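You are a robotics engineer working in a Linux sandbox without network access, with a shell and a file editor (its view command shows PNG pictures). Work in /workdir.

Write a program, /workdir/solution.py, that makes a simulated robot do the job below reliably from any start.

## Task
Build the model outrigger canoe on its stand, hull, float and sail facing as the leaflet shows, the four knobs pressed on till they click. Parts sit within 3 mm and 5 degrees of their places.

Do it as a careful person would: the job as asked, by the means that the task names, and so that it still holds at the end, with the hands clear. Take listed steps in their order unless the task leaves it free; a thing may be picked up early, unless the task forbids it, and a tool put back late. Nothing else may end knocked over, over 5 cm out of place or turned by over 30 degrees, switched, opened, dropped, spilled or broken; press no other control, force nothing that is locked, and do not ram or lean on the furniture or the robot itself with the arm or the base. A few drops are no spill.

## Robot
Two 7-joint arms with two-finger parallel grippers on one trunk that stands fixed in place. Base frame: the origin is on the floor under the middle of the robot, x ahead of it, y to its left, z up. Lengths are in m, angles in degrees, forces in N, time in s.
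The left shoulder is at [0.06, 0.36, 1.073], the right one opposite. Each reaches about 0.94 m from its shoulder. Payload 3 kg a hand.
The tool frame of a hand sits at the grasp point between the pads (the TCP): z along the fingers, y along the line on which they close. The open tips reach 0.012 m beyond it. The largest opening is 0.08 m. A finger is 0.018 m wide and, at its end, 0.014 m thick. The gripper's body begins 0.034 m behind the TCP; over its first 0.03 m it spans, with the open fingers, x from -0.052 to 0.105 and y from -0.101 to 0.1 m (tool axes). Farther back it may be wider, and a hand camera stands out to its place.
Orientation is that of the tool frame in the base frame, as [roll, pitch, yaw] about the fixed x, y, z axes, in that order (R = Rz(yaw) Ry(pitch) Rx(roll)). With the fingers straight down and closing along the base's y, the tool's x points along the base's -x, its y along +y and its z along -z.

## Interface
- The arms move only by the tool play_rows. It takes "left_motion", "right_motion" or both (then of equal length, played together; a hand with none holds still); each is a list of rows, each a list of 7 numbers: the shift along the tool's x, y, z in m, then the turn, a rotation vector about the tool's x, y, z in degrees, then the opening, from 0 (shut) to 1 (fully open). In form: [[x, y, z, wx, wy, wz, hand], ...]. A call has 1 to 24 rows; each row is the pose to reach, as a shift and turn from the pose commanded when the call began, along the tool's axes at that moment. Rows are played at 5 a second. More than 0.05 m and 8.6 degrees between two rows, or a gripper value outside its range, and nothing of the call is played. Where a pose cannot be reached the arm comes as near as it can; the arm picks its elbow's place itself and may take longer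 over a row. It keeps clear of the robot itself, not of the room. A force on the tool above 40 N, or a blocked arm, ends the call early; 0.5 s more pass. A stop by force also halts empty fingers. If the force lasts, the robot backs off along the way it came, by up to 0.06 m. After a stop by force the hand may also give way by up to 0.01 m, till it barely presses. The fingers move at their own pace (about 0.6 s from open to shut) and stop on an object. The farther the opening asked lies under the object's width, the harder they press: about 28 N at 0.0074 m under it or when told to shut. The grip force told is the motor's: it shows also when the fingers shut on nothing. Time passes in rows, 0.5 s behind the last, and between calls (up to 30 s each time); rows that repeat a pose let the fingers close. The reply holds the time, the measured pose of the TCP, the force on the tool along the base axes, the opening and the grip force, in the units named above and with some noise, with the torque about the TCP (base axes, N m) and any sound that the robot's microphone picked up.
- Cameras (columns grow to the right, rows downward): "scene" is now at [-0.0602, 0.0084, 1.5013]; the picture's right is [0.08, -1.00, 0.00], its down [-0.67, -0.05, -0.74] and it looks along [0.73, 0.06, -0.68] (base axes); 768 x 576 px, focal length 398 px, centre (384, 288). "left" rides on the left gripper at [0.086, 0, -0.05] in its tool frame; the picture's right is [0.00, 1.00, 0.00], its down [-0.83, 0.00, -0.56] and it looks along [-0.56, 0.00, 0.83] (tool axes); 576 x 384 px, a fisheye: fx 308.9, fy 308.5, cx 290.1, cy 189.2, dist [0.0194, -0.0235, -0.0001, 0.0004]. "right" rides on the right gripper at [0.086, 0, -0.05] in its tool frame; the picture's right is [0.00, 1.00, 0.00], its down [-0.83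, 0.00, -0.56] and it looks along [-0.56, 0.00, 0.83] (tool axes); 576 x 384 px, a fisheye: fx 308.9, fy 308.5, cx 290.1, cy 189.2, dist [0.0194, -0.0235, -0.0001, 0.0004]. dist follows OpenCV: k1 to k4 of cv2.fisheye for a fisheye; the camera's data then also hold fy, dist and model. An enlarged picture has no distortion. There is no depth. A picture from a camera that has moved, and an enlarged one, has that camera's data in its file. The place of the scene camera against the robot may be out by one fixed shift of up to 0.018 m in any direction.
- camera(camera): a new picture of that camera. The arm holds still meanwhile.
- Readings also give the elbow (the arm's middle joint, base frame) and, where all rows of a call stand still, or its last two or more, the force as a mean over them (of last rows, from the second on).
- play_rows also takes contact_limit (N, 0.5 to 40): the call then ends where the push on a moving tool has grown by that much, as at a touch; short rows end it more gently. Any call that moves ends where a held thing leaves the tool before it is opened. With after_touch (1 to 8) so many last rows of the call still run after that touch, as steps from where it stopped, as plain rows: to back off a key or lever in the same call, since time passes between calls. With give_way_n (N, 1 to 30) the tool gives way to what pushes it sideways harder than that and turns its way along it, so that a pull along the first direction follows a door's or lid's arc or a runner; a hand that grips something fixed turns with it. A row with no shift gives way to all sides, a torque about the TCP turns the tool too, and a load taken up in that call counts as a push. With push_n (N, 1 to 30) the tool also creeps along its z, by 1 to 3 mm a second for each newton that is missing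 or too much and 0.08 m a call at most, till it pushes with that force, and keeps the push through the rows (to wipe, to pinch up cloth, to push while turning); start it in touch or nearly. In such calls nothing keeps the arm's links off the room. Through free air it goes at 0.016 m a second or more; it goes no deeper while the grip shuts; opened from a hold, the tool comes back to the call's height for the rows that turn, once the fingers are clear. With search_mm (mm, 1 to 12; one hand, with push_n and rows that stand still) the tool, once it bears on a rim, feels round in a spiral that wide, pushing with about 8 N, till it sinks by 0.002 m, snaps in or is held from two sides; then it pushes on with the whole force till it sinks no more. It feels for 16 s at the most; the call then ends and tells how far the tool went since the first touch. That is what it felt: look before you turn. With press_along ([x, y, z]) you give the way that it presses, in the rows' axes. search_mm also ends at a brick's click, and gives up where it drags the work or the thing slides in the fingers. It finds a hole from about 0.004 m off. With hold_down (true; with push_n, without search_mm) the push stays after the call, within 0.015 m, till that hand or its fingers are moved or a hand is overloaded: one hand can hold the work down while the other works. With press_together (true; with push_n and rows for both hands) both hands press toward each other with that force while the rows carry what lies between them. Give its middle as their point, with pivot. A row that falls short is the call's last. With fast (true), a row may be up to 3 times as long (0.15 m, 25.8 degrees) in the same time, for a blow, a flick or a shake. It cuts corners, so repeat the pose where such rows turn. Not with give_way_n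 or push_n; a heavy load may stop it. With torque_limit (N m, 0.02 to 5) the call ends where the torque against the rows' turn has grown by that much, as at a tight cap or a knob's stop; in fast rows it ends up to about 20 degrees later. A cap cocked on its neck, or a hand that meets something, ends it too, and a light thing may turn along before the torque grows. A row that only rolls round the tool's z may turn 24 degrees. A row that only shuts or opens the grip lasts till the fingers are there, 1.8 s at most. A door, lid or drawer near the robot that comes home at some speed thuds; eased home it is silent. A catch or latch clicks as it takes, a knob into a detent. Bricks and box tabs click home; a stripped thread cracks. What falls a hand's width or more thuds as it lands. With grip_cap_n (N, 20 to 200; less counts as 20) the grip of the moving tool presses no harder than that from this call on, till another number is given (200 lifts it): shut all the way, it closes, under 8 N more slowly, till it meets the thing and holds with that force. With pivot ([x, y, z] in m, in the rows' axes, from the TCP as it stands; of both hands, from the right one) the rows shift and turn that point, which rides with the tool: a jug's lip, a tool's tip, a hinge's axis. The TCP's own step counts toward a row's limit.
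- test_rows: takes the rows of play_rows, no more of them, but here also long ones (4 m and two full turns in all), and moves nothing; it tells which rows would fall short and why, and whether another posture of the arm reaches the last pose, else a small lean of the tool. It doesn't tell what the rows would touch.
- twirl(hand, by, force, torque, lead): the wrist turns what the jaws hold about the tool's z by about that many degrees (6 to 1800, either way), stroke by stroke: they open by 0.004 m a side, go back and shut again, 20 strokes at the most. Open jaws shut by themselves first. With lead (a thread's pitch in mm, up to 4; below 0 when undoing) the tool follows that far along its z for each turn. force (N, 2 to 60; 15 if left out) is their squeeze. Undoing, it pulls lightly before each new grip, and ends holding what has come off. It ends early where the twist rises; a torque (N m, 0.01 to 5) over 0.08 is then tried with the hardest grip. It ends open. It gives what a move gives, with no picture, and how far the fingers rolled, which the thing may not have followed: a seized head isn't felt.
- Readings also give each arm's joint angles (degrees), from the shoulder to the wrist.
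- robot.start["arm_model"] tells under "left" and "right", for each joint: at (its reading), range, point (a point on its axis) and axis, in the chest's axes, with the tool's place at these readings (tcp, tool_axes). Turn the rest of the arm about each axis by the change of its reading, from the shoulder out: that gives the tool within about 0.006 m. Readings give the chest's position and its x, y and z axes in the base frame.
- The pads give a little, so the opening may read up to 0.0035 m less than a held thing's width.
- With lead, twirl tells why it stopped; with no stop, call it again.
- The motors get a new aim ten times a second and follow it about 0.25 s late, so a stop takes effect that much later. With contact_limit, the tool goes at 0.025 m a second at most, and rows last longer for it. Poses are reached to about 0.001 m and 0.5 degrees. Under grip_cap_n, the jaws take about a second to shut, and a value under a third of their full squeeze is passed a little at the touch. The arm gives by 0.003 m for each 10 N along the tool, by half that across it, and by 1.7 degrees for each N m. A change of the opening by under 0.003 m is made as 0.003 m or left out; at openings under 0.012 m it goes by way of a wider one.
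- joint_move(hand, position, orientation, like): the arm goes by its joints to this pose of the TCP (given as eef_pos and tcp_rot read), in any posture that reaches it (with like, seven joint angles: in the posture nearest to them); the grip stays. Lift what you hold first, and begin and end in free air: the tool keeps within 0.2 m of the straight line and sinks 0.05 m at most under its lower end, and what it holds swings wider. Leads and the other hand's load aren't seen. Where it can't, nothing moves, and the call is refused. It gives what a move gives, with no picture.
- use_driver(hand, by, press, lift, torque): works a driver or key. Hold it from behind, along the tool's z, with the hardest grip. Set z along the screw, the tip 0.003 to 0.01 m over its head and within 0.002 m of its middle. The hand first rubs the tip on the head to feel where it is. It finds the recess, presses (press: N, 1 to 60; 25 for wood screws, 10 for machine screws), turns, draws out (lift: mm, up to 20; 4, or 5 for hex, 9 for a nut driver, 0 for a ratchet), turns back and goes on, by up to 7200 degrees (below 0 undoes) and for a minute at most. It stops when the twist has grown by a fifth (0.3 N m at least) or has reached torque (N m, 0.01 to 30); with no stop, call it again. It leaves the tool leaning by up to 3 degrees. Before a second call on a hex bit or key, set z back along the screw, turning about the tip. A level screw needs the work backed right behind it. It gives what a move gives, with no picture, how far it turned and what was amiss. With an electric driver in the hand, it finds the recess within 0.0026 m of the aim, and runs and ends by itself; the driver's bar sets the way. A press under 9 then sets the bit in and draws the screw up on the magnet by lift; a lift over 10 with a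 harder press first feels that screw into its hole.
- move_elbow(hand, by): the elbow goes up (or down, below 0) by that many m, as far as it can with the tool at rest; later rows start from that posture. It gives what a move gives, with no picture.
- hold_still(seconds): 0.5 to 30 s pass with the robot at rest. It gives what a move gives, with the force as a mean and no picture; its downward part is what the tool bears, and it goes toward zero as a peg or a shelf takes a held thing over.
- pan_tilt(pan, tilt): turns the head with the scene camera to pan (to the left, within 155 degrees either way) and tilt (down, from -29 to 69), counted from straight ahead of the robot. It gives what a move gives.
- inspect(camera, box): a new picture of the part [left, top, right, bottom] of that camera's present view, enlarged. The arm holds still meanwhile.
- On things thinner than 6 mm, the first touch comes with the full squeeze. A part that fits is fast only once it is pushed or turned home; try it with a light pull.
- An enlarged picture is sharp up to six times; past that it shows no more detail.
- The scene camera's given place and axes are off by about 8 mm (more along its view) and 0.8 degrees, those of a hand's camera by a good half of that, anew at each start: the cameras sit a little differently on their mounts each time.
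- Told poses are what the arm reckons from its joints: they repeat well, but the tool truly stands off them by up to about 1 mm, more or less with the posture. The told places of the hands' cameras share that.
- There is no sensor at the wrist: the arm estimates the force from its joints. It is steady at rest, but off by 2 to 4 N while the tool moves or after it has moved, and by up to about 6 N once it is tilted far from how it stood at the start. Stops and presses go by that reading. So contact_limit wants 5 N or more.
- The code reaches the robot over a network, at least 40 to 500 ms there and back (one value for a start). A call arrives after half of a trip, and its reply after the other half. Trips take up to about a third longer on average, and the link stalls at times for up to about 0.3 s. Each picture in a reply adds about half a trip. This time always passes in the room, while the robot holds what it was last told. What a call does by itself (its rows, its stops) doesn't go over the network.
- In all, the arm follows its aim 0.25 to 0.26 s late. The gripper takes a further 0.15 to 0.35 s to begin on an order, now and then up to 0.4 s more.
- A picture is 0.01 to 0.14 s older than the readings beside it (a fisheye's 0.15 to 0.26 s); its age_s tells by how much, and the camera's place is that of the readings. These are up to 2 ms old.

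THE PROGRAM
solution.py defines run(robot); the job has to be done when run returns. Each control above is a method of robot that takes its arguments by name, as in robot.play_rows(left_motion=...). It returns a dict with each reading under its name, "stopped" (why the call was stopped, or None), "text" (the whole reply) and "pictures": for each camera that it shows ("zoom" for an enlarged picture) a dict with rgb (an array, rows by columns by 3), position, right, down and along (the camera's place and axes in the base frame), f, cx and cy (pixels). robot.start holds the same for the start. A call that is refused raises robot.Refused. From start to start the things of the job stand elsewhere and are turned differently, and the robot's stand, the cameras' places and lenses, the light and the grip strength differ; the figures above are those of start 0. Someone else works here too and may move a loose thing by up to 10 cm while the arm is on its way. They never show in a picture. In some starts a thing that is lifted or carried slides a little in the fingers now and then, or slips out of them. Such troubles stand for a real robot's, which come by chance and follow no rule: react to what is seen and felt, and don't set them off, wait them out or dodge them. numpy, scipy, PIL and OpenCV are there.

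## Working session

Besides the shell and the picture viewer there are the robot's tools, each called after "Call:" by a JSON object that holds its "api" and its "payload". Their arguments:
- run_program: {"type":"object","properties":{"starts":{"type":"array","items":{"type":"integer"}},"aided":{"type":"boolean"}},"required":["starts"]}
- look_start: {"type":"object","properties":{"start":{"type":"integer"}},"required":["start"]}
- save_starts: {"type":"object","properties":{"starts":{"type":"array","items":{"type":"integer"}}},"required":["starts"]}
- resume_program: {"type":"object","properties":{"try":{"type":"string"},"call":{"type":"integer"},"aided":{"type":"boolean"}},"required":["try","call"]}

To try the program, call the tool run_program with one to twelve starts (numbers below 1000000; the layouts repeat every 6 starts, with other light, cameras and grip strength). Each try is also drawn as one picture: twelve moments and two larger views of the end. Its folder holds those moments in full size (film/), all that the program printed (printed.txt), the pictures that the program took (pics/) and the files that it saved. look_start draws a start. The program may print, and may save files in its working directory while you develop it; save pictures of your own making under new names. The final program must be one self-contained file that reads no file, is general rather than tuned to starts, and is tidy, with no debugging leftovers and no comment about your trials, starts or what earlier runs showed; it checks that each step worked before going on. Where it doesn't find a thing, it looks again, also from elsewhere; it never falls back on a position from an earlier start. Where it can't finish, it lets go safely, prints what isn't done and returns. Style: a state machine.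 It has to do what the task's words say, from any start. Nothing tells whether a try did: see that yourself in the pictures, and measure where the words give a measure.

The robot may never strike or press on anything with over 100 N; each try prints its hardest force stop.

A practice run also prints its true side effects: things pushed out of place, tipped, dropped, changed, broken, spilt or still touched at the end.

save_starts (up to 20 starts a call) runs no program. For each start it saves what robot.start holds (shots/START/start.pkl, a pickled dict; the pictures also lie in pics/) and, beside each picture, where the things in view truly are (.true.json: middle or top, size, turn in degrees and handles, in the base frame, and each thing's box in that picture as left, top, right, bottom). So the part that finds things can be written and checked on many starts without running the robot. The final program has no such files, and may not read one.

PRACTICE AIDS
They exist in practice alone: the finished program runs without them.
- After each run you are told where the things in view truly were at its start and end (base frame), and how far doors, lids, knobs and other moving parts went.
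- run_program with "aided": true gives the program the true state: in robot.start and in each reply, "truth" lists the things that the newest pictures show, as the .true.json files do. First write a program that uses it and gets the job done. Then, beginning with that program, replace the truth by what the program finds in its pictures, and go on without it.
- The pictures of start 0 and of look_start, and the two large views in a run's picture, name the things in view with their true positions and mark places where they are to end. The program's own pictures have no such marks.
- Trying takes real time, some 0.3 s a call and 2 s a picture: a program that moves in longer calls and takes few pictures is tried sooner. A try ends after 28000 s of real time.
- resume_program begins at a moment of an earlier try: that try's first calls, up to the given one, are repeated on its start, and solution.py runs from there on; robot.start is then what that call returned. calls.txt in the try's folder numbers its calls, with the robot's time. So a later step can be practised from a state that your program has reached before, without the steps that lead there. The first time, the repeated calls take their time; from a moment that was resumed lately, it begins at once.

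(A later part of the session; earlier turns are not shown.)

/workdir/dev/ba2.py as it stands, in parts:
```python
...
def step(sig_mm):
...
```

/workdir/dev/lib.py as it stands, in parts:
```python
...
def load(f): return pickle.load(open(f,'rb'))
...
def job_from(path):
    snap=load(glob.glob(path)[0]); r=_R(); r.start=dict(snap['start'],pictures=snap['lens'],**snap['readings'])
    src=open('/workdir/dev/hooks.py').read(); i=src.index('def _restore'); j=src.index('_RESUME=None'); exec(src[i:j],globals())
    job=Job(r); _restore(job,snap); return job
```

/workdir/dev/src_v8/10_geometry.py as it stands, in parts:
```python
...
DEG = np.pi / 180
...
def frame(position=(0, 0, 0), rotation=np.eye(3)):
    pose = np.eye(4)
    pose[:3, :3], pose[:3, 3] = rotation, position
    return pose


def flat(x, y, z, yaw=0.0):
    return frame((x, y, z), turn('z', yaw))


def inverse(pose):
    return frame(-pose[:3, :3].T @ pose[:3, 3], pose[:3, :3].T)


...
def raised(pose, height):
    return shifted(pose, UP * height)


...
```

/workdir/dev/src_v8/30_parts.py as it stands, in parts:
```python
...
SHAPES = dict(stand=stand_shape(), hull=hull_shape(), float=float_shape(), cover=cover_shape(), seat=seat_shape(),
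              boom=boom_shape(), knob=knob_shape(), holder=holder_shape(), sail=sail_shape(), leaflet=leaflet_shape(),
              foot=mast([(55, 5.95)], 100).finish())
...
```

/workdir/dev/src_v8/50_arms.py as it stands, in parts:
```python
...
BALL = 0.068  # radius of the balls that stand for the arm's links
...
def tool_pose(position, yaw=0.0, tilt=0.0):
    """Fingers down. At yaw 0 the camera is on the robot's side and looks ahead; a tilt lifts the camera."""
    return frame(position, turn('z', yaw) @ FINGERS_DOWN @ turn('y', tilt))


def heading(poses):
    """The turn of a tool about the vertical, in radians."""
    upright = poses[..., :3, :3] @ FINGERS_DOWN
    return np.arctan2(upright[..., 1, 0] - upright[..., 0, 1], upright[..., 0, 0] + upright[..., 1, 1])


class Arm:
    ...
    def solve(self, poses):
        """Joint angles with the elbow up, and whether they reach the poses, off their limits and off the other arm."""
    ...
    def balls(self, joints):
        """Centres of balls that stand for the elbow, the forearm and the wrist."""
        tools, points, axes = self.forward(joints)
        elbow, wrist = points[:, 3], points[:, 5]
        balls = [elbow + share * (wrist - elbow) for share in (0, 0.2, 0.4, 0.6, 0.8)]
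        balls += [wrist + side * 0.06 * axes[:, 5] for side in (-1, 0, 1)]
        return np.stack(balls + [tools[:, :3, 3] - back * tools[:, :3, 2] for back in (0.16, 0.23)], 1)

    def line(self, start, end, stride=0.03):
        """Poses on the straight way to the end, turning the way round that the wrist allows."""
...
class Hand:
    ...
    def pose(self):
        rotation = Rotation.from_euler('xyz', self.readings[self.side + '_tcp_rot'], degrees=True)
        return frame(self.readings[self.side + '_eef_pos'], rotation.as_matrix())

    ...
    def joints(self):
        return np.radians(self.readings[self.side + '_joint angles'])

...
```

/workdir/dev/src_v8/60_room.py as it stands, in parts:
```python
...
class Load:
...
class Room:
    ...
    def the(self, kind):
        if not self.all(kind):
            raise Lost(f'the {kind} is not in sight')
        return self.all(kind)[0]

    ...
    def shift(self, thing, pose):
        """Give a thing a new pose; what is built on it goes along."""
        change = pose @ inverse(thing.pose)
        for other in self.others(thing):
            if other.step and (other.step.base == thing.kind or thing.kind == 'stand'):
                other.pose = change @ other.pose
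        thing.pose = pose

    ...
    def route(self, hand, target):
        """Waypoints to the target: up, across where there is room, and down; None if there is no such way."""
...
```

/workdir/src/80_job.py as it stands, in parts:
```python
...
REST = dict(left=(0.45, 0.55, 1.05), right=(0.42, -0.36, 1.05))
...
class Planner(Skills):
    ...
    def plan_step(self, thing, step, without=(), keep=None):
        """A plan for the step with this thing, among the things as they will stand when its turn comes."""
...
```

View /workdir/pics/m.png

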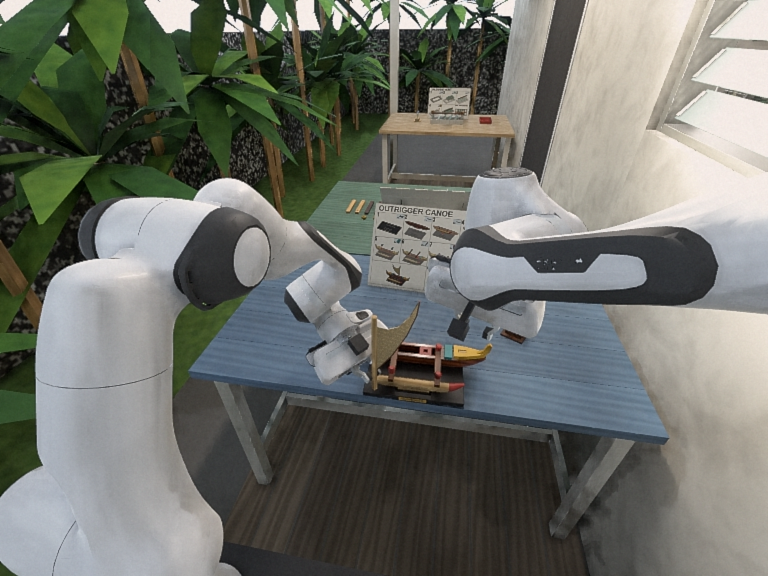

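```bash
cd /workdir; export OMP_NUM_THREADS=1 OPENBLAS_NUM_THREADS=1; cat > dev/c87.py <<'EOF'
exec(open('/workdir/dev/lib.py').read())
J=job_from('/workdir/runs/058_start81/s0632_pick.pkl'); print(J.step.name)
S=load('/workdir/runs/063_start87/start.pkl'); L,R=J.hands['left'],J.hands['right']
L.readings.update({k:v for k,v in S.items() if k.startswith(('left','right'))})
room=J.room; room.shift(room.the('stand'),flat(.610,.065,.74,-89)); J.work_place=room.the('stand').pose
sail=room.the('sail'); sail.pose=flat(.52,.107,.953,137)@frame(-SHAPES['sail'].middle); print(sail.pose[:3,3])
L.load=Load(sail,inverse(L.pose)@sail.pose,0.0105,True); L.opening=0; print((inverse(L.load.in_tool)*1000).round()[:3,3])
def setpose(h,p):
    h.readings[h.side+'_eef_pos']=p[:3,3]; h.readings[h.side+'_tcp_rot']=Rotation.from_matrix(p[:3,:3]).as_euler('xyz',degrees=True)
    if h.load: h.load.thing.pose=p@h.load.in_tool
stop=R.pose; setpose(L,raised(L.pose,-0.04)); setpose(R,tool_pose(REST['right'])); J.thing=sail; J.hand=L
if __name__=='__main__':
    plan=J.plan_step(sail,J.step); R.opening=plan.width+0.02
    show=lambda p:f'{(p[:3,3]*1e3).round()} yaw {heading(p)/DEG:.0f} tilt {np.degrees(np.arccos(-p[2,2])):.0f}'
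    print('plan',plan.hand.side,show(plan.tool),plan.cost); way=room.route(R,raised(plan.tool,0.045))
    for w in way: print('  ',show(w),(R.arm.solve(w[None])[0][0]/DEG).round())
    print('stop',show(stop))
    lb=L.arm.balls(L.joints[None])[0]; print(lb.round(3))
    for p in R.arm.line(R.pose,way[1],0.04)+R.arm.line(way[1],way[2],0.04)+R.arm.line(way[2],way[3],.04):
        j=R.arm.solve(p[None])[0]; rb=R.arm.balls(j)[0]; print(show(p),'ball gap %.3f'%(np.linalg.norm(rb[:,None]-lb,axis=2).min()-2*BALL),(j[0]/DEG).round())
EOF
python3 dev/c87.py; grep -h -i -E "short|stopped|clear of|itself" runs/0[45]*/log.txt | cut -c1-330 | sort | uniq | head -20
```

```text
sail
[0.477 0.147 0.841]
[  0. -14.  40.]
plan right [ 477.  147. 1013.] yaw -43 tilt 0 0.6565789276978639
   [ 420. -360. 1050.] yaw -0 tilt 0 [  0. -32.   0. 153.  -0.  59.   0.]
   [ 420. -360. 1050.] yaw -0 tilt 0 [  0. -32.   0. 153.  -0.  59.   0.]
   [ 477.  147. 1058.] yaw -43 tilt 0 [51. 20.  0. 94. -0. 66. 94.]
   [ 477.  147. 1058.] yaw -43 tilt 0 [51. 20.  0. 94. -0. 66. 94.]
   [ 477.  147. 1058.] yaw -43 tilt 0 [51. 20.  0. 94. -0. 66. 94.]
stop [ 457.  -47. 1080.] yaw -24 tilt 0
[[0.282 0.337 1.312]
 [0.337 0.331 1.256]
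 [0.392 0.325 1.201]
 [0.447 0.319 1.145]
 [0.503 0.313 1.09 ]
 [0.592 0.265 1.059]
 [0.558 0.307 1.034]
 [0.523 0.349 1.009]
 [0.58  0.271 0.944]
 [0.621 0.321 0.971]]
[ 420. -360. 1050.] yaw -0 tilt 0 ball gap 0.494 [  0. -32.   0. 153.  -0.  59.   0.]
[ 424. -321. 1051.] yaw -3 tilt 0 ball gap 0.466 [  6. -31.   0. 152.  -0.  59.   9.]
[ 429. -282. 1051.] yaw -7 tilt 0 ball gap 0.437 [ 12. -29.   0. 151.  -0.  58.  19.]
[ 433. -243. 1052.] yaw -10 tilt 0 ball gap 0.407 [ 17. -26.   0. 148.  -0.  58.  27.]
[ 438. -204. 1053.] yaw -13 tilt 0 ball gap 0.377 [ 22. -23.   0. 145.  -0.  57.  36.]
[ 442. -165. 1053.] yaw -17 tilt 0 ball gap 0.344 [ 27. -19.   0. 142.  -0.  57.  44.]
[ 446. -126. 1054.] yaw -20 tilt 0 ball gap 0.309 [ 31. -15.   0. 138.  -0.  57.  51.]
[ 451.  -87. 1054.] yaw -23 tilt 0 ball gap 0.274 [ 35. -11.   0. 134.  -0.  57.  58.]
[ 455.  -48. 1055.] yaw -26 tilt 0 ball gap 0.238 [ 38.  -6.   0. 129.  -0.  58.  65.]
[ 459.   -9. 1056.] yaw -30 tilt 0 ball gap 0.200 [ 41.  -2.   0. 123.  -0.  59.  71.]
[ 464.   30. 1056.] yaw -33 tilt 0 ball gap 0.162 [ 44.   3.   0. 117.  -0.  60.  77.]
[ 468.   69. 1057.] yaw -36 tilt 0 ball gap 0.125 [ 46.   8.   0. 110.  -0.  62.  83.]
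[ 473.  108. 1058.] yaw -40 tilt 0 ball gap 0.088 [ 49.  14.   0. 102.  -0.  64.  88.]
[ 477.  147. 1058.] yaw -43 tilt 0 ball gap 0.053 [51. 20.  0. 94. -0. 66. 94.]
[ 477.  147. 1058.] yaw -43 tilt 0 ball gap 0.053 [51. 20.  0. 94. -0. 66. 94.]
SAY Trouble: the left arm was stopped: it fell short
SAY Trouble: the left arm was stopped: stopped in row 2 (left hand): the force on the tool passed its limit at 40 N (the readings are from after the stop); the commanded pose is now the measured one
SAY Trouble: the right arm was stopped: it fell short
SAY Trouble: the right arm was stopped: stopped in row 10 (right hand): the arm was blocked (forearm on something outside); the commanded pose is now the measured one
SAY Trouble: the right arm was stopped: stopped in row 11 (right hand): the arm was blocked (forearm on something outside); the commanded pose is now the measured one
SAY Trouble: the right arm was stopped: stopped in row 11 (right hand): the arm was blocked; the commanded pose is now the measured one
SAY Trouble: the right arm was stopped: stopped in row 12 (right hand): the arm was blocked (forearm on something outside); the commanded pose is now the measured one
SAY Trouble: the right arm was stopped: stopped in row 2 (right hand): the arm was blocked (forearm on something outside); the commanded pose is now the measured one
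SAY Trouble: the right arm was stopped: stopped in row 2 (right hand): the arm was blocked; the commanded pose is now the measured one
SAY Trouble: the right arm was stopped: stopped in row 3 (right hand): the arm was blocked; the commanded pose is now the measured one
SAY Trouble: the right arm was stopped: stopped in row 4 (right hand): the arm was blocked; the commanded pose is now the measured one
SAY Trouble: the right arm was stopped: stopped in row 5 (right hand): the arm was blocked; the commanded pose is now the measured one
c1058 1753.4 play_rows r 3  [ 511.8 -240.7  965.3] yaw 31 F [ 1.3 -1.9 -0.5] w 31.6 g 0 j3 79 j7 -85 ey -0.10 right hand out of reach, approached as far as the arm can: row 3 (row 3: the arm would meet the other arm; short by 0.006 m and 7.0 degrees)
c1328 DROP left [642.5 490.9 837. ] stopped in row 4 (left hand): the held thing left the tool; the commanded pose i
c138 DROP left [758.3 479.4 852.5] stopped in row 5 (left hand): the held thing left the tool; the commanded pose i
c166 DROP left [690.5 501.1 782.7] stopped in row 3 (left hand): the held thing left the tool; the commanded pose i
c177 336.3 play_rows l 3  [810.5 421.1 774. ] yaw 36 F [0.4 1.3 0.3] w 30.8 g 0 j3 -1 j7 31 ey 0.38 stopped in row 3 (left hand): the held thing left the tool; the commanded pose is now the measured one
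c178 DROP left [724.7 326.8 874.3] stopped in row 7 (left hand): the held thing left the tool; the commanded pose i
c183 DROP left [782.8 346.8 831.1] stopped in row 3 (left hand): the held thing left the tool; the commanded pose i
c213 DROP right [656.6 -45.1 860.5] stopped in row 8 (right hand): the held thing left the tool; the commanded pose 
```

```bash
cd /workdir; ls; ls src dev; wc -l src/*; cat dev/build.py; cat dev/ed.py
```

```text
dev
pics
runs
shots
solution.py
src
start0
dev:
ba.py
ba2.pkl
ba2.py
ba_sail.py
ba_sail2.py
ba_state.pkl
base.py
build.py
c67.pkl
c87.py
case.py
cases
col.pkl
colours.pkl
data.py
dev_jm.py
drift.py
ed.py
explore_common.py
failcheck.py
final_057.py
final_062.py
fingerba.pkl
fingerba.py
fingercal.pkl
fingercal.py
hooks.py
inject.py
jm.py
kin.py
l.sh
lib.py
measure057.py
merits.py
miss.py
mont.py
moved.py
old_fit.py
old_shapes.py
oldlib.py
pm.py
pmodels.py
rect.py
rests.py
righting.py
show.py
sim.py
slides.py
src_v1
src_v2
src_v3
src_v4
src_v5_roll
src_v6
src_v7
src_v8
stop.py
t_load.py
t_survey.py
truthlog.py
why.py
widths.py
x.py
x_motion.py
x_motion2.py
x_motion3.py

src:
10_geometry.py
20_shapes.py
30_parts.py
40_fit.py
50_arms.py
60_room.py
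70_sight.py
80_job.py
   103 src/10_geometry.py
   147 src/20_shapes.py
   158 src/30_parts.py
   281 src/40_fit.py
   269 src/50_arms.py
   530 src/60_room.py
   225 src/70_sight.py
   732 src/80_job.py
  2445 total
"""build.py [final] | [resume snapshot.pkl] [extra files]"""
import glob,sys,base64
text=''.join(open(f).read() for f in sorted(glob.glob('/workdir/src/*.py'))).rstrip()+'\n'
args=sys.argv[1:]
if args[:1]!=['final']:
    text+='\n\n'+open('/workdir/dev/hooks.py').read()
    for a in args:
        if a.endswith('.pkl'): text+='\n_RESUME=%r\n'%base64.b64encode(open(a,'rb').read())
        else: text+='\n\n'+open(a).read()
open('/workdir/solution.py','w').write(text); compile(text,'solution.py','exec'); print(text.count('\n'),'lines')
def sub(f,a,b):
    s=open(f).read(); assert s.count(a)==1,(f,a,s.count(a)); open(f,'w').write(s.replace(a,b))
def between(f,a,b,new):
    s=open(f).read(); i=s.index(a); j=s.index(b,i) if b else len(s); open(f,'w').write(s[:i]+new+s[j:])
G,SH,PA,FI,AR,RO,SI,JO=['/workdir/src/'+n+'.py' for n in('10_geometry','20_shapes','30_parts','40_fit','50_arms','60_room','70_sight','80_job')]
```

```bash
cd /workdir; cat src/80_job.py
```

```text
# --------------------------------------------------------- the state machine

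REST = dict(left=(0.45, 0.55, 1.05), right=(0.42, -0.36, 1.05))
OVERVIEWS = [dict(left=(0.55, 0.29, 1.12), right=(0.53, -0.16, 1.13)),
             dict(left=(0.66, 0.42, 1.1), right=(0.62, -0.02, 1.12)),
             dict(left=(0.62, 0.12, 1.1), right=(0.6, -0.34, 1.12))]
HALVES = dict(left=(-0.12, 0.62), right=(-0.52, 0.25))
HOVER, ENTRY = 2.5 * MM, 4 * MM  # a part is aimed so far over its place, and first lowered so far into it
HANDOVER = 70 * MM  # how far a hand draws back after passing the sail on
TIGHT = ('cover', 'seat', 'sail')  # the parts with least play
PROBES = [(0, 0), (0, 0), (-1, 0), (1, 0), (0, 1), (0, -1), (-2, 0), (2, 0)]  # where each attempt aims, in plays
LEAD = dict(hull=0.6 * MM, float=0.6 * MM, knob=0.4 * MM)  # their places are seen so much too far ahead
PRESS_LIMIT = 35  # N
PATIENCE, TROUBLE, DETOUR = 40, 3, 1  # what one step may spend, and what a trouble and a detour cost


def say(*words):
    print(*words, flush=True)


class Skills:
    """Moving and looking, as the states need them."""

    def __init__(self, robot):
        readings = dict(robot.start)
        self.hands = {side: Hand(robot, side, readings) for side in ('left', 'right')}
        self.room = Room()

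    def other(self, hand):
        return self.hands['left' if hand.side == 'right' else 'right']

    def free_hands(self):
        return [hand for hand in self.hands.values() if not hand.load]

    def go(self, hand, target):
        way = self.room.route(hand, target)
        if way is None:
            raise Blocked(f'there is no free way for the {hand.side} hand')
        hand.move(*way, stride=0.02 if hand.load else 0.04, roomy=True)

    def rest(self, hand):
        if not hand.load and apart(hand.pose, tool_pose(REST[hand.side]))[0] > 0.02:
            self.go(hand, tool_pose(REST[hand.side]))

    def travel(self, hand, target):
        self.rest(self.other(hand))
        self.go(hand, target)

    def grasp(self, thing, make_plan):
        """Look at the thing from close by and grip it; the plan is checked anew for the pose that is seen."""
        plan = make_plan(None)
        for _ in range(3):
            if plan is None:
                break
            hand = plan.hand
            hand.opening = plan.width + spare_to_grip(thing.kind)
            self.travel(hand, raised(plan.tool, 0.045))
            self.find(hand.look(thing.corners, 0.15), thing, leeway(thing))
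            if thing.astray:
                self.room.settle(thing)
            former, plan = plan, make_plan(plan)
            if plan and former.is_like(plan.hand, plan.tool, plan.width):
                self.close_in(thing, plan)
                return plan
        if thing.astray:
            self.room.forget(thing)
        raise Trouble(f'no grip on the {thing.kind} holds up at a closer look')

    def close_in(self, thing, plan):
        """Grip the thing where the hand's camera sees it, which takes out the arm's own error."""
        hand = plan.hand
        hand.move(raised(plan.tool, 0.025))
        pose = self.see(hand.look(thing.corners, 0.12), thing, leeway(thing, closely=True))
        hand.move(raised(pose @ plan.grip, 0.012), stride=0.012)
        hand.move(pose @ plan.grip, stride=0.006)
        seen = inverse(hand.pose) @ pose
        hand.grip(0)
        if not max(plan.width - 6 * MM, 2.5 * MM) < hand.width < plan.width + (6 if thing.astray else 2) * MM:
            self.room.forget(thing)
            raise Lost(f'the fingers shut on {hand.width / MM:.0f} mm, not on the {thing.kind}')
        in_tool = inverse(plan.grip)
        in_tool[[0, 2], 3] = seen[[0, 2], 3]
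        hand.load = Load(thing, in_tool, hand.width, thing.astray)

    def lift(self, hand):
        """Draw the load up, the sail along its mast, and see how it hangs in the fingers."""
        thing = hand.load.thing
        if thing.kind == 'sail' and not thing.astray:
            hand.move(shifted(hand.pose, thing.pose[:3, 2] * 0.04), stride=0.008)
        else:
            clear = shifted(hand.pose, self.room.way_out(hand))
            hand.move(clear, raised(clear, 0.02), stride=0.008)
        self.find_load(hand.look(thing.corners, 0.2), hand)

    def release(self, hand, kind, way_out):
        hand.load = None
        hand.grip(hand.width + MM + spare_to_release(kind))
        hand.move(shifted(hand.pose, way_out), stride=0.01)

    def set_down(self, hand, places):
        """Lower the load on the first of the places that the hand can serve, and let go."""
        room, thing, back = self.room, hand.load.thing, inverse(hand.load.in_tool)
        places = (place for batch in places for place in itertools.islice(room.places_for_load(hand, batch), 4))
        place = next((place for place in places if room.route(hand, raised(place, 0.02) @ back)), None)
        if place is None:
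            raise Trouble(f'there is no free place for the {thing.kind}')
        self.travel(hand, raised(place, 0.02) @ back)
        with suppress(Lost):
            self.find_load(hand.look(thing.corners, 0.2), hand)
        hand.move(raised(place, 0.008) @ inverse(hand.load.in_tool), stride=0.006)
        hand.touch_down(thing.pose[2, 3] - place[2, 3])
        self.release(hand, thing.kind, room.way_off(hand))
        thing.pose = place

    def overview(self, places):
        """A wide view of its half of the table from each hand."""
        views = []
        for side, hand in self.hands.items():
            hand.opening = 0.0
            self.travel(hand, tool_pose(places[side], tilt=-18))
            hand.grip(0)
            views.append(hand.look([(x, y, self.room.height) for x in (0.5, 1.0) for y in HALVES[side]], 0))
        return views

    def examine(self, kind, point, guesses=()):
        """Look at a point closely from several sides; a part of this kind that lies there joins the room."""
        room, radius, views = self.room, SHAPES[kind].radius, []
        hand, poses = max(((hand, room.lookouts(hand, point, radius)) for hand in self.free_hands()),
                          key=lambda pair: len(pair[1]) - np.linalg.norm(pair[0].pose[:3, 3] - point))
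        around = point + np.array(list(itertools.product((-1, 1), (-1, 1), (0,)))) * (0.03 + 0.8 * radius)
        for pose in poses:
            hand.opening = FULL_OPENING
            with suppress(Blocked):
                self.travel(hand, pose)
                views.append(hand.look(around, 0.0, detail=2.5))
        thing = recognise(room, views, kind, guesses) if len(views) > 1 else None
        room.things += [thing] if thing else []
        return thing

    def see(self, view, thing, spread):
        """A thing's pose in the view; it has to be about where it is expected."""
        room = self.room
        fit = sight(view, thing, spread, room.scene(thing))
        if fit.merit < (0.52 if thing in room.built() else 0.58):
            room.forget(thing)
            raise Lost(f'the {thing.kind} is not where it was')
        return fit.pose

    def find(self, view, thing, spread):
        """Update a thing's pose from the view. The stand and what lies in its cradles are expected level."""
        room = self.room
        if thing.kind == 'stand' or (thing.step and thing.step.base == 'stand'):
            room.shift(thing, level(thing.pose, room.height + CRADLE * MM * (thing.kind != 'stand')))
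        room.shift(thing, self.see(view, thing, spread))

    def find_load(self, view, hand):
        """Update how the load lies in the fingers: it slides along the pads and swings between them."""
        thing, axes = hand.load.thing, hand.pose[:3, :3]
        lever, scene = thing.pose[:3, 3] - hand.pose[:3, 3], self.room.scene(thing)
        fit = sight(view, thing, spread_of((1, 0.4, 1), (0.6, 1.5, 1), axes, lever), scene)
        for enough, mm, degrees in ((0.8, (5, 0.7, 7), (2, 10, 3)), (0.6, (5, 1.5, 7), (8, 20, 8))):
            if min(fit.quality, fit.proof) < enough:
                slid = sight(view, thing, spread_of(mm, degrees, axes, lever), scene)
                fit = slid if slid.merit > fit.merit + 0.05 else fit
        self.accept_load(fit, hand)

    def accept_load(self, fit, hand):
        if fit.merit < 0.62:
            raise Lost(f'the {hand.load.thing.kind} is not seen in the fingers')
        hand.load.thing.pose, hand.load.in_tool = fit.pose, inverse(hand.pose) @ fit.pose


class Planner(Skills):
    """What to take next, where to put what is in the way, and where to slide the stand."""

    def __init__(self, robot):
        super().__init__(robot)
        self.step = self.stand_home = self.work_place = None

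    def stand_is_away(self):
        return apart(self.room.the('stand').pose, self.work_place)[0] > 0.02

    def track(self):
        """The stand all along its way to the work place, and the whole canoe there."""
        stand = self.room.the('stand').pose
        if not self.stand_is_away():
            return canoe(stand, STEPS)
        way = [Thing('stand', between(stand, self.work_place, share)) for share in (0, 0.3, 0.6)]
        return way + canoe(self.work_place, STEPS)

    def plan_step(self, thing, step, without=(), keep=None):
        """A plan for the step with this thing, among the things as they will stand when its turn comes."""
        room, earlier, away = self.room, STEPS[:STEPS.index(step)], self.stand_is_away()
        if thing.astray:
            return None
        built = room.built()
        if away or step is not self.step:
            built = canoe(self.work_place if away else room.the('stand').pose, earlier)
        gone = {other.kind for other in earlier + [step]} if step is not self.step else ()
        rest = [other for other in room.others(thing, *room.built(), *without) if other.kind not in gone]
        bases = {other.kind: other.pose for other in built}
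        goals = [step.goal(bases, twist) for twist in TWISTS.get(step.kind, (0,))]
        if step.kind == 'hull' and away:
            return room.plan([self.hands['right']], thing, goals, step.depth, room.built() + rest, built + rest, keep)
        return room.plan(self.free_hands(), thing, goals, step.depth, built + rest, keep=keep)

    def next_step_for(self, thing):
        return next(step for step in self.room.to_do() if step.kind == thing.kind)

    def in_the_way(self, thing, pose):
        """Whether the stand would run into the thing at this pose, or the canoe would all but shut it in."""
        track, placed = cloud_of(self.track()), Thing(thing.kind, pose)
        gaps, nearest = cKDTree(track).query(placed.cloud)
        if not 0.012 < gaps.min() < 0.15:
            return gaps.min() < 0.15
        placed.pose = shifted(pose, 6 * MM * unit((track[nearest[gaps.argmin()]] - placed.middle) * (1, 1, 0)))
        return self.plan_step(placed, self.next_step_for(thing), [thing]) is None

    def free_places(self, thing, rest=np.eye(4)):
        return self.room.free_places(thing, self.room.others(thing) + self.track(), rest)

    def can_take(self, thing, without=()):
        return self.room.plan(self.free_hands(), thing, [None], around=self.room.others(thing, *without)) is not None

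    def spare_places(self, thing, shut_in=None):
        """A free place to which the thing can be taken, and from which it can be fitted; or none."""
        room, hands = self.room, self.free_hands()
        if not self.can_take(thing):
            return []
        if thing.astray:
            return [None]
        if thing.kind == 'sail':
            return self.places_to_lay(thing)
        places = self.free_places(thing)
        if shut_in:
            places = places[np.linalg.norm(places[:, :3, 3] - shut_in.middle, axis=1) > 0.16]
        places = (place for place in places[:60] if room.plan(hands, thing, [place])
                  and self.plan_step(Thing(thing.kind, place), self.next_step_for(thing), [thing])
                  and not self.in_the_way(thing, place))
        return list(itertools.islice(places, 1))

    def places_to_lay(self, sail):
        """A pose with the sail's foot on the table and its top low over it, where it can be taken up again; or none."""
        room, hands = self.room, self.free_hands()
        sides = [self.free_places(sail, frame((0, 0, 5 * MM), turn('x', lean)))[:1200:5] for lean in (-75, 75)]
        for places in (side[first:first + 20] for first in range(0, 240, 20) for side in sides):
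            plan = room.plan(hands, sail, places)
            if plan:
                place = places[plan.goal]
                lying = Thing('sail', place @ frame(rotation=turn('x', np.copysign(15, place[2, 1]))), astray=True)
                if room.plan(hands, lying, [None], around=room.others(sail)):
                    return [place]
        return []

    def places_to_let_go(self, hand):
        """Batches of poses for the load, from the most upright that the grip allows on."""
        room, thing = self.room, hand.load.thing
        for _, rest in ways_down(thing, hand.load.in_tool, hand.width):
            if thing.kind != 'hull':
                yield self.free_places(thing, rest)
            yield room.free_places(thing, room.others(thing), rest)

    def blockers(self, thing):
        """As few loose parts as have to go to free this one, or else one that is next to it; the sail only at need."""
        points = cKDTree(thing.cloud)
        gaps = {other: points.query(other.cloud)[0].min() for other in self.room.loose() if other is not thing}
        near = [other for other in sorted(gaps, key=gaps.get) if gaps[other] < 0.13 or other.kind == 'sail']
        if not self.can_take(thing, near):
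            return [other for other in near if thing.astray and gaps[other] < 4 * MM]
        blockers = [other for other in near if self.can_take(other)]
        stuck = [thing] + [other for other in near if other not in blockers]
        freed = next((other for other in stuck if self.can_take(other, blockers)), None)
        for other in sorted(blockers[::-1], key=lambda other: other.kind != 'sail') if freed else []:
            if self.can_take(freed, [kept for kept in blockers if kept is not other]):
                blockers.remove(other)
        return blockers if freed else []

    def handle(self):
        """The stand is slid by the float, or by its cradle while that is empty."""
        return next((thing for thing in self.room.built() if thing.kind == 'float'), self.room.the('stand'))

    def plan_slide(self, place, keep=None):
        room, handle = self.room, self.handle()
        goal = place @ inverse(room.the('stand').pose) @ handle.pose
        around = room.slid(place, handle) + room.others(*room.riders())
        return room.plan(self.free_hands(), handle, [goal], around_goal=around, keep=keep)

    def stand_places(self, thing):
        """Places near by to which the stand can be slid so that the thing is no longer shut in, the best first."""
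        room, options = self.room, []
< truncated lines 291-436 >
...TS.get(self.step.kind, (0,))):
            self.thing, self.twist = thing, twist
            if self.in_place(thing):
                return self.press if self.step.kind == 'knob' else self.fitted
        if self.set_aside(filter(self.has_to_move, room.loose())):
            return self.pick_aside
        if self.step.kind != 'hull' and self.stand_is_away():
            self.place = self.work_place
            if room.can_slide(self.place) and self.plan_slide(self.place):
                return self.slide_stand
            self.work_place = room.the('stand').pose
        plans = [(self.plan_step(thing, self.step), thing) for thing in parts]
        if any(plan for plan, _ in plans):
            self.thing = min((pair for pair in plans if pair[0]), key=lambda pair: pair[0].cost)[1]
            return self.pick
        return self.make_room

    def make_room(self):
        """No grip serves both ends: move the part itself, else what lies next to it, else the stand.

        Where the hull is to be fitted again, the float counts as loose, for it shuts the hull's cradle in.
        """
        parts = [thing for thing in self.room.loose() if thing.kind == self.step.kind]
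        if self.step.kind == 'hull' and self.handle().step:
            self.handle().step = None
            return self.choose
        if self.set_aside(thing for thing in parts if thing.kind != 'sail'):
            return self.pick_aside
        for thing in parts:
            if self.set_aside(self.blockers(thing), thing):
                return self.pick_aside
            self.place = next(self.stand_places(thing), None)
            if self.place is not None:
                return self.slide_stand
        for thing in parts:
            if thing.astray:
                self.room.forget(thing)
        raise Trouble(f'no grip serves the {self.step.name}')

    def pick_aside(self):
        self.patience -= DETOUR
        self.hand = self.grasp(self.thing, lambda keep: self.room.plan(
            self.free_hands(), self.thing, [self.place], keep=keep)).hand
        self.lift(self.hand)
        return self.hold_up if self.thing.kind == self.step.kind == 'sail' else self.put_down

    def put_down(self):
        """Set the load down, at the spare place if there is one."""
        spare = [] if self.place is None else [self.place[None]]
        self.set_down(self.hand, itertools.chain(spare, self.places_to_let_go(self.hand)))
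        return self.look_again

    def look_again(self):
        """See how the thing that was let go has come to rest."""
        room, thing, self.place = self.room, self.thing, None
        if thing.astray or lean_of(thing.pose) > 1:
            room.forget(thing)
            if not self.examine(thing.kind, thing.middle):
                raise Lost(f'the {thing.kind} is not where it was let go')
        else:
            self.find(self.hand.look(thing.corners, 0.15), thing, on_table(thing.kind))
        return self.review if self.unsure else self.choose

    def hold_up(self):
        """A fallen sail is held upright by its lower end, for the other hand to take it by its top."""
        room, hand, sail = self.room, self.hand, self.thing
        inward = -1 if hand.side == 'left' else 1
        grid = itertools.product((0.06, 0.14), (0.58, 0.68, 0.48), (-0.15, -0.08, 0, 0.1), range(0, 360, 20))
        places = np.array([flat(x, y * inward, room.height + z, yaw) for z, x, y, yaw in grid])
        places = places[(places @ inverse(hand.load.in_tool))[:, 1, 2] * inward > 0.3]
        clearance = Clearance(room, hand, hand.width + spare_to_release('sail'), cloud_of(room.others(sail)))
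        for place in room.places_for_load(hand, places):
            held, holding = Thing('sail', place), place @ inverse(hand.load.in_tool)
            if (room.is_clear(held, sail) and clearance.is_free([holding, holding @ frame((0, 0, -HANDOVER))], 0)
                    and self.plan_step(held, self.step, [sail]) and room.route(hand, holding)):
                self.travel(hand, holding)
                self.find_load(hand.look(sail.corners), hand)
                sail.astray = False
                return self.pick
        raise Trouble('there is no place at which both hands reach the sail')

    def hold_aside(self):
        """The far cradle is out of reach, and the hull has lain in the stand's way: hold it aside for a while."""
        room, hand = self.room, self.hand
        places = np.array([flat(room.front + x, self.work_place[1, 3] - 0.37, room.height + z, -90)
                           for z in (0.035, 0.07) for x in (0.08, 0.04, 0)])
        place = next((place for place in room.places_for_load(hand, places)
                      if room.is_clear(Thing('hull', place), self.thing)), places[-1])
        self.travel(hand, place @ inverse(hand.load.in_tool))
        self.place = self.work_place
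        return self.slide_stand

    def slide_stand(self):
        room, stand = self.room, self.room.the('stand')
        self.patience -= DETOUR
        hand = self.grasp(self.handle(), lambda keep: self.plan_slide(self.place, keep)).hand
        hand.load, in_tool = None, inverse(hand.pose) @ level(stand.pose, room.height)
        try:
            hand.move(self.place @ inverse(in_tool), stride=0.01)
        finally:
            room.shift(stand, level(hand.pose @ in_tool, room.height))
        self.release(hand, 'stand', UP * 0.1)
        self.find(hand.look(stand.corners), stand, on_table('stand'))
        self.place = None
        if self.other(hand).load:
            return self.bring
        return self.review if any(thing.astray for thing in room.things) else self.choose

    # ---- states: fitting a part

    def pick(self):
        thing, self.place = self.thing, None
        plan = self.grasp(thing, lambda keep: self.plan_step(thing, self.step, keep=keep))
        self.hand, self.twist = plan.hand, TWISTS.get(thing.kind, (0,))[plan.goal]
        helper = self.other(self.hand)
        if helper.load:
            self.release(helper, thing.kind, -HANDOVER * helper.pose[:3, 2])
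        self.lift(self.hand)
        return self.hold_aside if self.stand_is_away() else self.bring

    def bring(self):
        hand, step = self.hand, self.step
        if step.kind == 'hull':
            stand, sightings = self.room.the('stand'), []
            for side in (-0.17, 0.07):
                self.travel(hand, self.goal() @ flat(0.04, side, 0.09) @ inverse(hand.load.in_tool))
                sightings.append(self.see(hand.look(stand.corners), stand, spread_of([2, 2, 0.5], [0.15, 0.15, 1])))
            stand.pose = between(*sightings, 0.5)
        gripped = hand.load.in_tool
        self.travel(hand, raised(self.goal(), step.depth + 0.02 + hand.load.droop) @ inverse(gripped))
        self.look_at_joint(2.5)
        if apart(hand.load.in_tool, gripped)[1] > 8 and not list(self.room.places_for_load(hand, self.goal()[None])):
            raise Trouble(f'the {step.name} has slid too far in the fingers')
        self.attempt = 0
        return self.align

    def align(self):
        """Hold the part just over its place, square to it."""
        hand, height = self.hand, self.step.depth + HOVER
        for _ in range(3):
            hand.move(raised(self.goal(), height + 3 * MM) @ inverse(hand.load.in_tool), stride=0.006)
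            self.look_at_joint(0.8)
            distance, angle = apart(self.thing.pose, raised(self.goal(), height + 3 * MM))
            if distance < 2 * MM and angle < 0.7:
                break
        play = (0.4 if self.step.kind in TIGHT else 1) * MM
        probe = np.array(PROBES[self.attempt]) * (play + 0.2 * MM) - (LEAD.get(self.step.kind, 0), 0)
        aim = turn('z', heading(hand.pose) / DEG) @ np.r_[probe, height]
        for gain in (1, 0.8, 0.6, 0.6, 0.6, 0.6, 0.6, 0.6):
            hand.hop((aim - self.miss()) * (gain, gain, 1))
            if np.linalg.norm((self.miss() - aim)[:2]) < 0.6 * play:
                break
        return self.enter

    def enter(self):
        """Lower the part a little way in; where it stays on the rim, try again close by."""
        hand, step = self.hand, self.step
        short = hand.sink(self.miss()[2] - (step.depth - ENTRY) * (step.base != 'stand'))
        self.look_at_joint(0.8, 1.5 if step.kind == 'cover' else 0.25)
        if self.miss()[2] < step.depth - 2.6 * MM and short < 2.5 * MM:
            return self.seat
        hand.move(raised(hand.pose, 0.008 + max(short, 0)), stride=0.004)
        self.attempt += 1
        if self.attempt == len(PROBES):
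            raise Trouble(f'the {step.name} does not go in')
        self.look_at_joint(1.5)
        return self.align

    def seat(self):
        hand, knob = self.hand, self.step.kind == 'knob'
        short = hand.sink(self.miss()[2] - (1.5 if knob else 0.5) * MM)
        if short > 1.5 * MM:
            hand.move(raised(hand.pose, short - MM), stride=0.004)
        self.release(hand, self.step.kind, UP * (0.02 if knob else 0.04))
        self.thing.pose = self.goal()
        return self.press if knob else self.check

    def press(self):
        """A knob would slide in the pads, so it is pressed home with the shut fingertips."""
        hand, knob = self.hand, self.thing
        top = carry(self.goal(), (0, 0, knob.shape.high[2]))
        if np.linalg.norm(hand.pose[:3, 3] - top) > 0.03:
            plan = self.room.plan(self.free_hands(), Thing('knob', self.goal()), [None], around=self.room.others(knob))
            if plan is None:
                raise Trouble(f'no hand reaches the {self.step.name}')
            hand = self.hand = plan.hand
            self.travel(hand, raised(plan.tool, 0.025))
        hand.grip(0)
        for _ in range(3):
            self.find(hand.look(knob.corners, 0.3), knob, spread_of([1.5, 1.5, 0.5], 1))
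            hand.move(tool_pose(top + UP * 0.0165, heading(hand.pose) / DEG), stride=0.004)
            clicked = hand.press(PRESS_LIMIT)
            hand.move(raised(hand.pose, 0.015), stride=0.008)
            if clicked:
                return self.fitted
        self.doubts.append(f'the {self.step.name} was pressed hard, but no click was heard')
        return self.fitted

    def check(self):
        """See that the part sits in its place; one that doesn't has to be taken out again."""
        room, thing, step = self.room, self.thing, self.step
        view = self.hand.look(thing.corners, 0.3)
        if step.base != 'stand':
            self.find(view, room.the(step.base), on_table('hull', 1, 0.5))
        thing.pose = self.goal()
        self.find(view, thing, spread_of([1, 1, 2], [2, 2, 1]))
        if self.in_place(thing):
            return self.fitted
        room.forget(thing)
        raise Trouble(f'the {step.name} does not sit in its place')

    def fitted(self):
        if self.step.base != 'stand':
            self.thing.pose = self.goal()
        self.thing.step, self.thing.astray, self.patience = self.step, False, PATIENCE
        return self.choose

    # ---- states: the end, and troubles

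    def return_stand(self):
        """Push the stand back to where it stood, with two fingertips against its near edge.

        The push is one even stroke, for loose parts creep within their play as long as the stand slides.
        """
        room, stand = self.room, self.room.the('stand')
        pusher = tool_pose((0, -0.094, 0.0175), -90, 30)
        behind = stand.pose @ flat(0, -0.01, 0) @ pusher
        points = cloud_of(room.others(*room.built()))
        pushes = np.arange(self.stand_home[0, 3] - stand.pose[0, 3], 0.01, -0.01)
        for push, hand in itertools.product(pushes, self.hands.values()):
            place = shifted(stand.pose, (push, 0, 0))
            if (room.can_slide(place) and hand.arm.solve((place @ pusher)[None])[1][0]
                    and Clearance(room, hand, FULL_OPENING, points).approach(behind, 0.05) is not None):
                break
        else:
            return self.finish
        hand.opening = FULL_OPENING
        self.travel(hand, shifted(behind, -0.06 * behind[:3, 2]))
        hand.move(behind, stride=0.01)
        hand.move(stand.pose @ pusher, stride=0.003)
        hand.move(place @ pusher, stride=0.015)
        room.shift(stand, place)
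        hand.move(place @ flat(0, -0.03, 0.01) @ pusher, shifted(place @ pusher, (-0.1, 0, 0.12)), stride=0.01)
        self.find(hand.look(stand.corners), stand, on_table('stand', 10, 4))
        return self.finish

    def finish(self):
        for hand in self.hands.values():
            self.rest(hand)
        if apart(self.room.the('stand').pose, self.stand_home)[0] > 0.04:
            self.doubts.append('the stand is not back where it stood')
        say('The canoe is built' + (', but ' + '; '.join(self.doubts) if self.doubts else '') + '.')
        return None

    def recover(self):
        """Free the hands, put down what is still held, and look at the table anew."""
        self.unsure, self.place = True, None
        for hand in self.hands.values():
            if hand.load and hand.load.is_gone(hand.width):
                self.room.forget(hand.load.thing)
                hand.load = None
            if not hand.load and hand.opening == 0 and hand.width > 2 * MM:
                hand.grip(hand.width + 0.008)
            flipped = abs(hand.joints[4]) > 120 * DEG and not hand.load
            if hand.pose[2, 3] < 0.98:
                with suppress(Bumped):
                    hand.move(raised(hand.pose, 1.0 - hand.pose[2, 3] if flipped else 0.04), stride=0.01)
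            if flipped and hand.pose[2, 3] > 0.95:
                rest = tool_pose(REST[hand.side])
                hand.swing(rest, hand.arm.solve(rest[None])[0][0])
        for hand in self.hands.values():
            if hand.load:
                self.hand, self.thing = hand, hand.load.thing
                self.room.things += [self.thing] * (self.thing not in self.room.things)
                if self.thing.kind == self.step.kind == 'sail':
                    return self.hold_up if hand.load.pinched else self.bring
                return self.put_down
        return self.survey if self.work_place is None else self.review

    def give_up(self):
        for hand in self.hands.values():
            with suppress(Trouble, ValueError):
                if hand.load and not hand.load.is_gone(hand.width):
                    self.set_down(hand, self.places_to_let_go(hand))
            with suppress(Trouble, ValueError):
                for _ in range(10):
                    if hand.load and not hand.load.is_gone(hand.width):
                        hand.touch_down(np.clip(hand.load.thing.corners[:, 2].min() - self.room.height, 0, 0.04))
            with suppress(Trouble, ValueError):
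                self.release(hand, 'stand', UP * 0.02)
                self.rest(hand)
        say('Not done:', ', '.join(step.name for step in self.room.to_do()) or 'putting the stand back')
        return None


def run(robot):
    Job(robot).run()
```

```bash
cd /workdir; sed -n 286,440p src/80_job.py
```

```text
        return room.plan(self.free_hands(), handle, [goal], around_goal=around, keep=keep)

    def stand_places(self, thing):
        """Places near by to which the stand can be slid so that the thing is no longer shut in, the best first."""
        room, options = self.room, []
        for shift in itertools.product((0, -0.015, 0.03, 0.06), (0, -0.04, 0.04, -0.08, 0.08), [0]):
            place = shifted(room.the('stand').pose, shift)
            if any(shift) and thing not in room.riders() and room.can_slide(place):
                around = room.slid(place) + room.others(thing, *room.riders())
                plan = room.plan(self.free_hands(), thing, [None], around=around)
                options += [(plan.cost + 20 * np.linalg.norm(shift), place)] if plan else []
        return (place for _, place in sorted(options, key=lambda option: option[0]) if self.plan_slide(place))


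class Job(Planner):
    """Each state is a method that returns the next state."""

    def __init__(self, robot):
        super().__init__(robot)
        self.hand = self.thing = self.place = None
        self.twist = self.attempt = 0
        self.patience, self.unsure, self.doubts = PATIENCE, False, []

    def run(self):
        state = self.calibrate
        while state:
            try:
                state = state() if self.patience > 0 else self.give_up()
            except (Trouble, ValueError) as trouble:
                say('Trouble:', trouble)
                self.patience -= TROUBLE
                state = self.recover

    # ---- what has to be set aside

    def has_to_move(self, thing):
        """Whether a loose part has fallen over, or lies in the way of the stand and the hull."""
        if thing.kind == 'sail':
            return thing.astray and self.step.kind == 'sail'
        crowded = thing.kind != 'hull' and (self.step.kind == 'hull' or self.stand_is_away())
        return thing.astray or (crowded and self.in_the_way(thing, thing.pose))

    def set_aside(self, things, shut_in=None):
        """Choose the first of the things for which there is a spare place, well off a thing that it shuts in."""
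        for thing in things:
            places = self.spare_places(thing, shut_in)
            if places:
                self.thing, self.place = thing, places[0]
                return True
        return False

    # ---- the joint that is being made

    def goal(self):
        return self.step.goal({thing.kind: thing.pose for thing in self.room.built()}, self.twist)

    def miss(self):
        """How far the load's joint is off its place, along the axes of the room."""
        return carry(self.thing.pose, self.step.joint) - carry(self.goal(), self.step.joint)

    def look_at_joint(self, mm, lean=0.25):
        """Update the poses of the load and of its base from one picture."""
        hand, step = self.hand, self.step
        around = np.array(list(itertools.product((-1, 1), repeat=3))) * (0.09, 0.09, 0)
        joint = carry(self.goal(), step.joint)
        if step.kind == 'sail':
            return self.look_at_foot(joint + UP * step.depth, mm)
        view = hand.look(np.r_[self.thing.corners, joint + around])
        self.find_load(view, hand)
        for kind in {'boom': ('hull', 'float'), 'hull': ()}.get(step.kind, (step.base,)):
            give = 0.15 if kind == 'stand' else lean
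            self.find(view, self.room.the(kind), spread_of([mm, mm, 0.3 + give], [give, give, mm / 2]))

    def look_at_foot(self, hole, mm):
        """The mast's foot hangs far below the camera, so it takes a much enlarged picture."""
        hand, sail, hull = self.hand, self.thing, self.room.the('hull')
        former = sail.pose
        self.find_load(hand.look(sail.corners), hand)
        view = hand.look([hole, sail.pose[:3, 3]], 0.16, detail=5)
        self.find(view, hull, on_table('hull', mm, 0.2))
        spread = spread_of(0.2, (0.3, 0.3, 0.7), lever=sail.pose[:3, 3] - hand.pose[:3, 3])
        new, old = (sight(view, Thing('foot', pose), spread, self.room.scene(sail)) for pose in (sail.pose, former))
        self.accept_load(old if old.merit > new.merit + 0.05 else new, hand)

    def in_place(self, thing):
        """The sail's height is hard to see from above, and it leans within its play."""
        (distance, angle), slack = apart(thing.pose, self.goal()), 4.5 if thing.kind == 'sail' else 3.5
        return distance < slack * MM and (lean_of(thing.pose) if thing.kind == 'knob' else angle) < slack

    def was_lost_at_joint(self):
        return (self.thing is not None and self.thing.kind == self.step.kind and self.thing.kind in self.room.missing()
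                and self.thing not in self.room.things and apart(self.thing.pose, self.goal())[0] < 0.04)

    # ---- states: finding things

    def calibrate(self):
        for side, hand in self.hands.items():
            for places in OVERVIEWS:
                if hand.trust < 0.65:
                    hand.move(tool_pose(places[side]), stride=0.04, roomy=True)
                    hand.calibrate()
        return self.survey

    def survey(self):
        """Find the table and all that stands on it, from further places where something is missing."""
        room = self.room
        for places in OVERVIEWS:
            views = self.overview(places)
            if room.front is None:
                for hand, view in zip(self.hands.values(), views):
                    top = itertools.product(np.linspace(0.56, 0.95, 40), np.linspace(*HALVES[hand.side], 70))
                    hand.balance = view.balance = view.tint_at(np.array(at_height(top, room.height)))
                measure_table(room, views)
            take_stock(room, views, KIT)
            if not room.missing():
                break
        self.stand_home = room.the('stand').pose
        self.work_place = flat(room.front + 0.1, self.stand_home[1, 3], room.height, -90)
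        return self.review if room.missing() else self.choose

    def review(self):
        """See what is still where it was, and look closely wherever a missing part may lie."""
        room, self.unsure = self.room, False
        if self.was_lost_at_joint():
            self.examine(self.step.kind, Thing(self.step.kind, self.goal()).middle, [self.goal()])
        for places in OVERVIEWS:
            views = self.overview(places)
            if places is OVERVIEWS[0]:
                confirm(room, views)
            take_stock(room, views, ('leaflet', 'holder', 'sail'))
            for kind in (kind for kind in room.missing() if kind in PINCHES):
                for _ in range(KIT[kind] - len(room.all(kind))):
                    if not any(self.examine(kind, point) for point in leads(room, views, kind)):
                        break
            if not room.missing():
                break
        return self.choose

    # ---- states: making room

    def choose(self):
        """The next step in the leaflet's order, and the part for it; first, though, what has to be set aside."""
        room = self.room
        if not room.to_do():
            return self.return_stand
        if self.step is not room.to_do()[0]:
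            self.step, self.twist = room.to_do()[0], 0
        parts = [thing for thing in room.loose() if thing.kind == self.step.kind]
        if not parts:
            raise Lost(f'no {self.step.kind} is in sight')
        for thing, twist in itertools.product(parts, TWISTS.get(self.step.kind, (0,))):
            self.thing, self.twist = thing, twist
            if self.in_place(thing):
                return self.press if self.step.kind == 'knob' else self.fitted
        if self.set_aside(filter(self.has_to_move, room.loose())):
```

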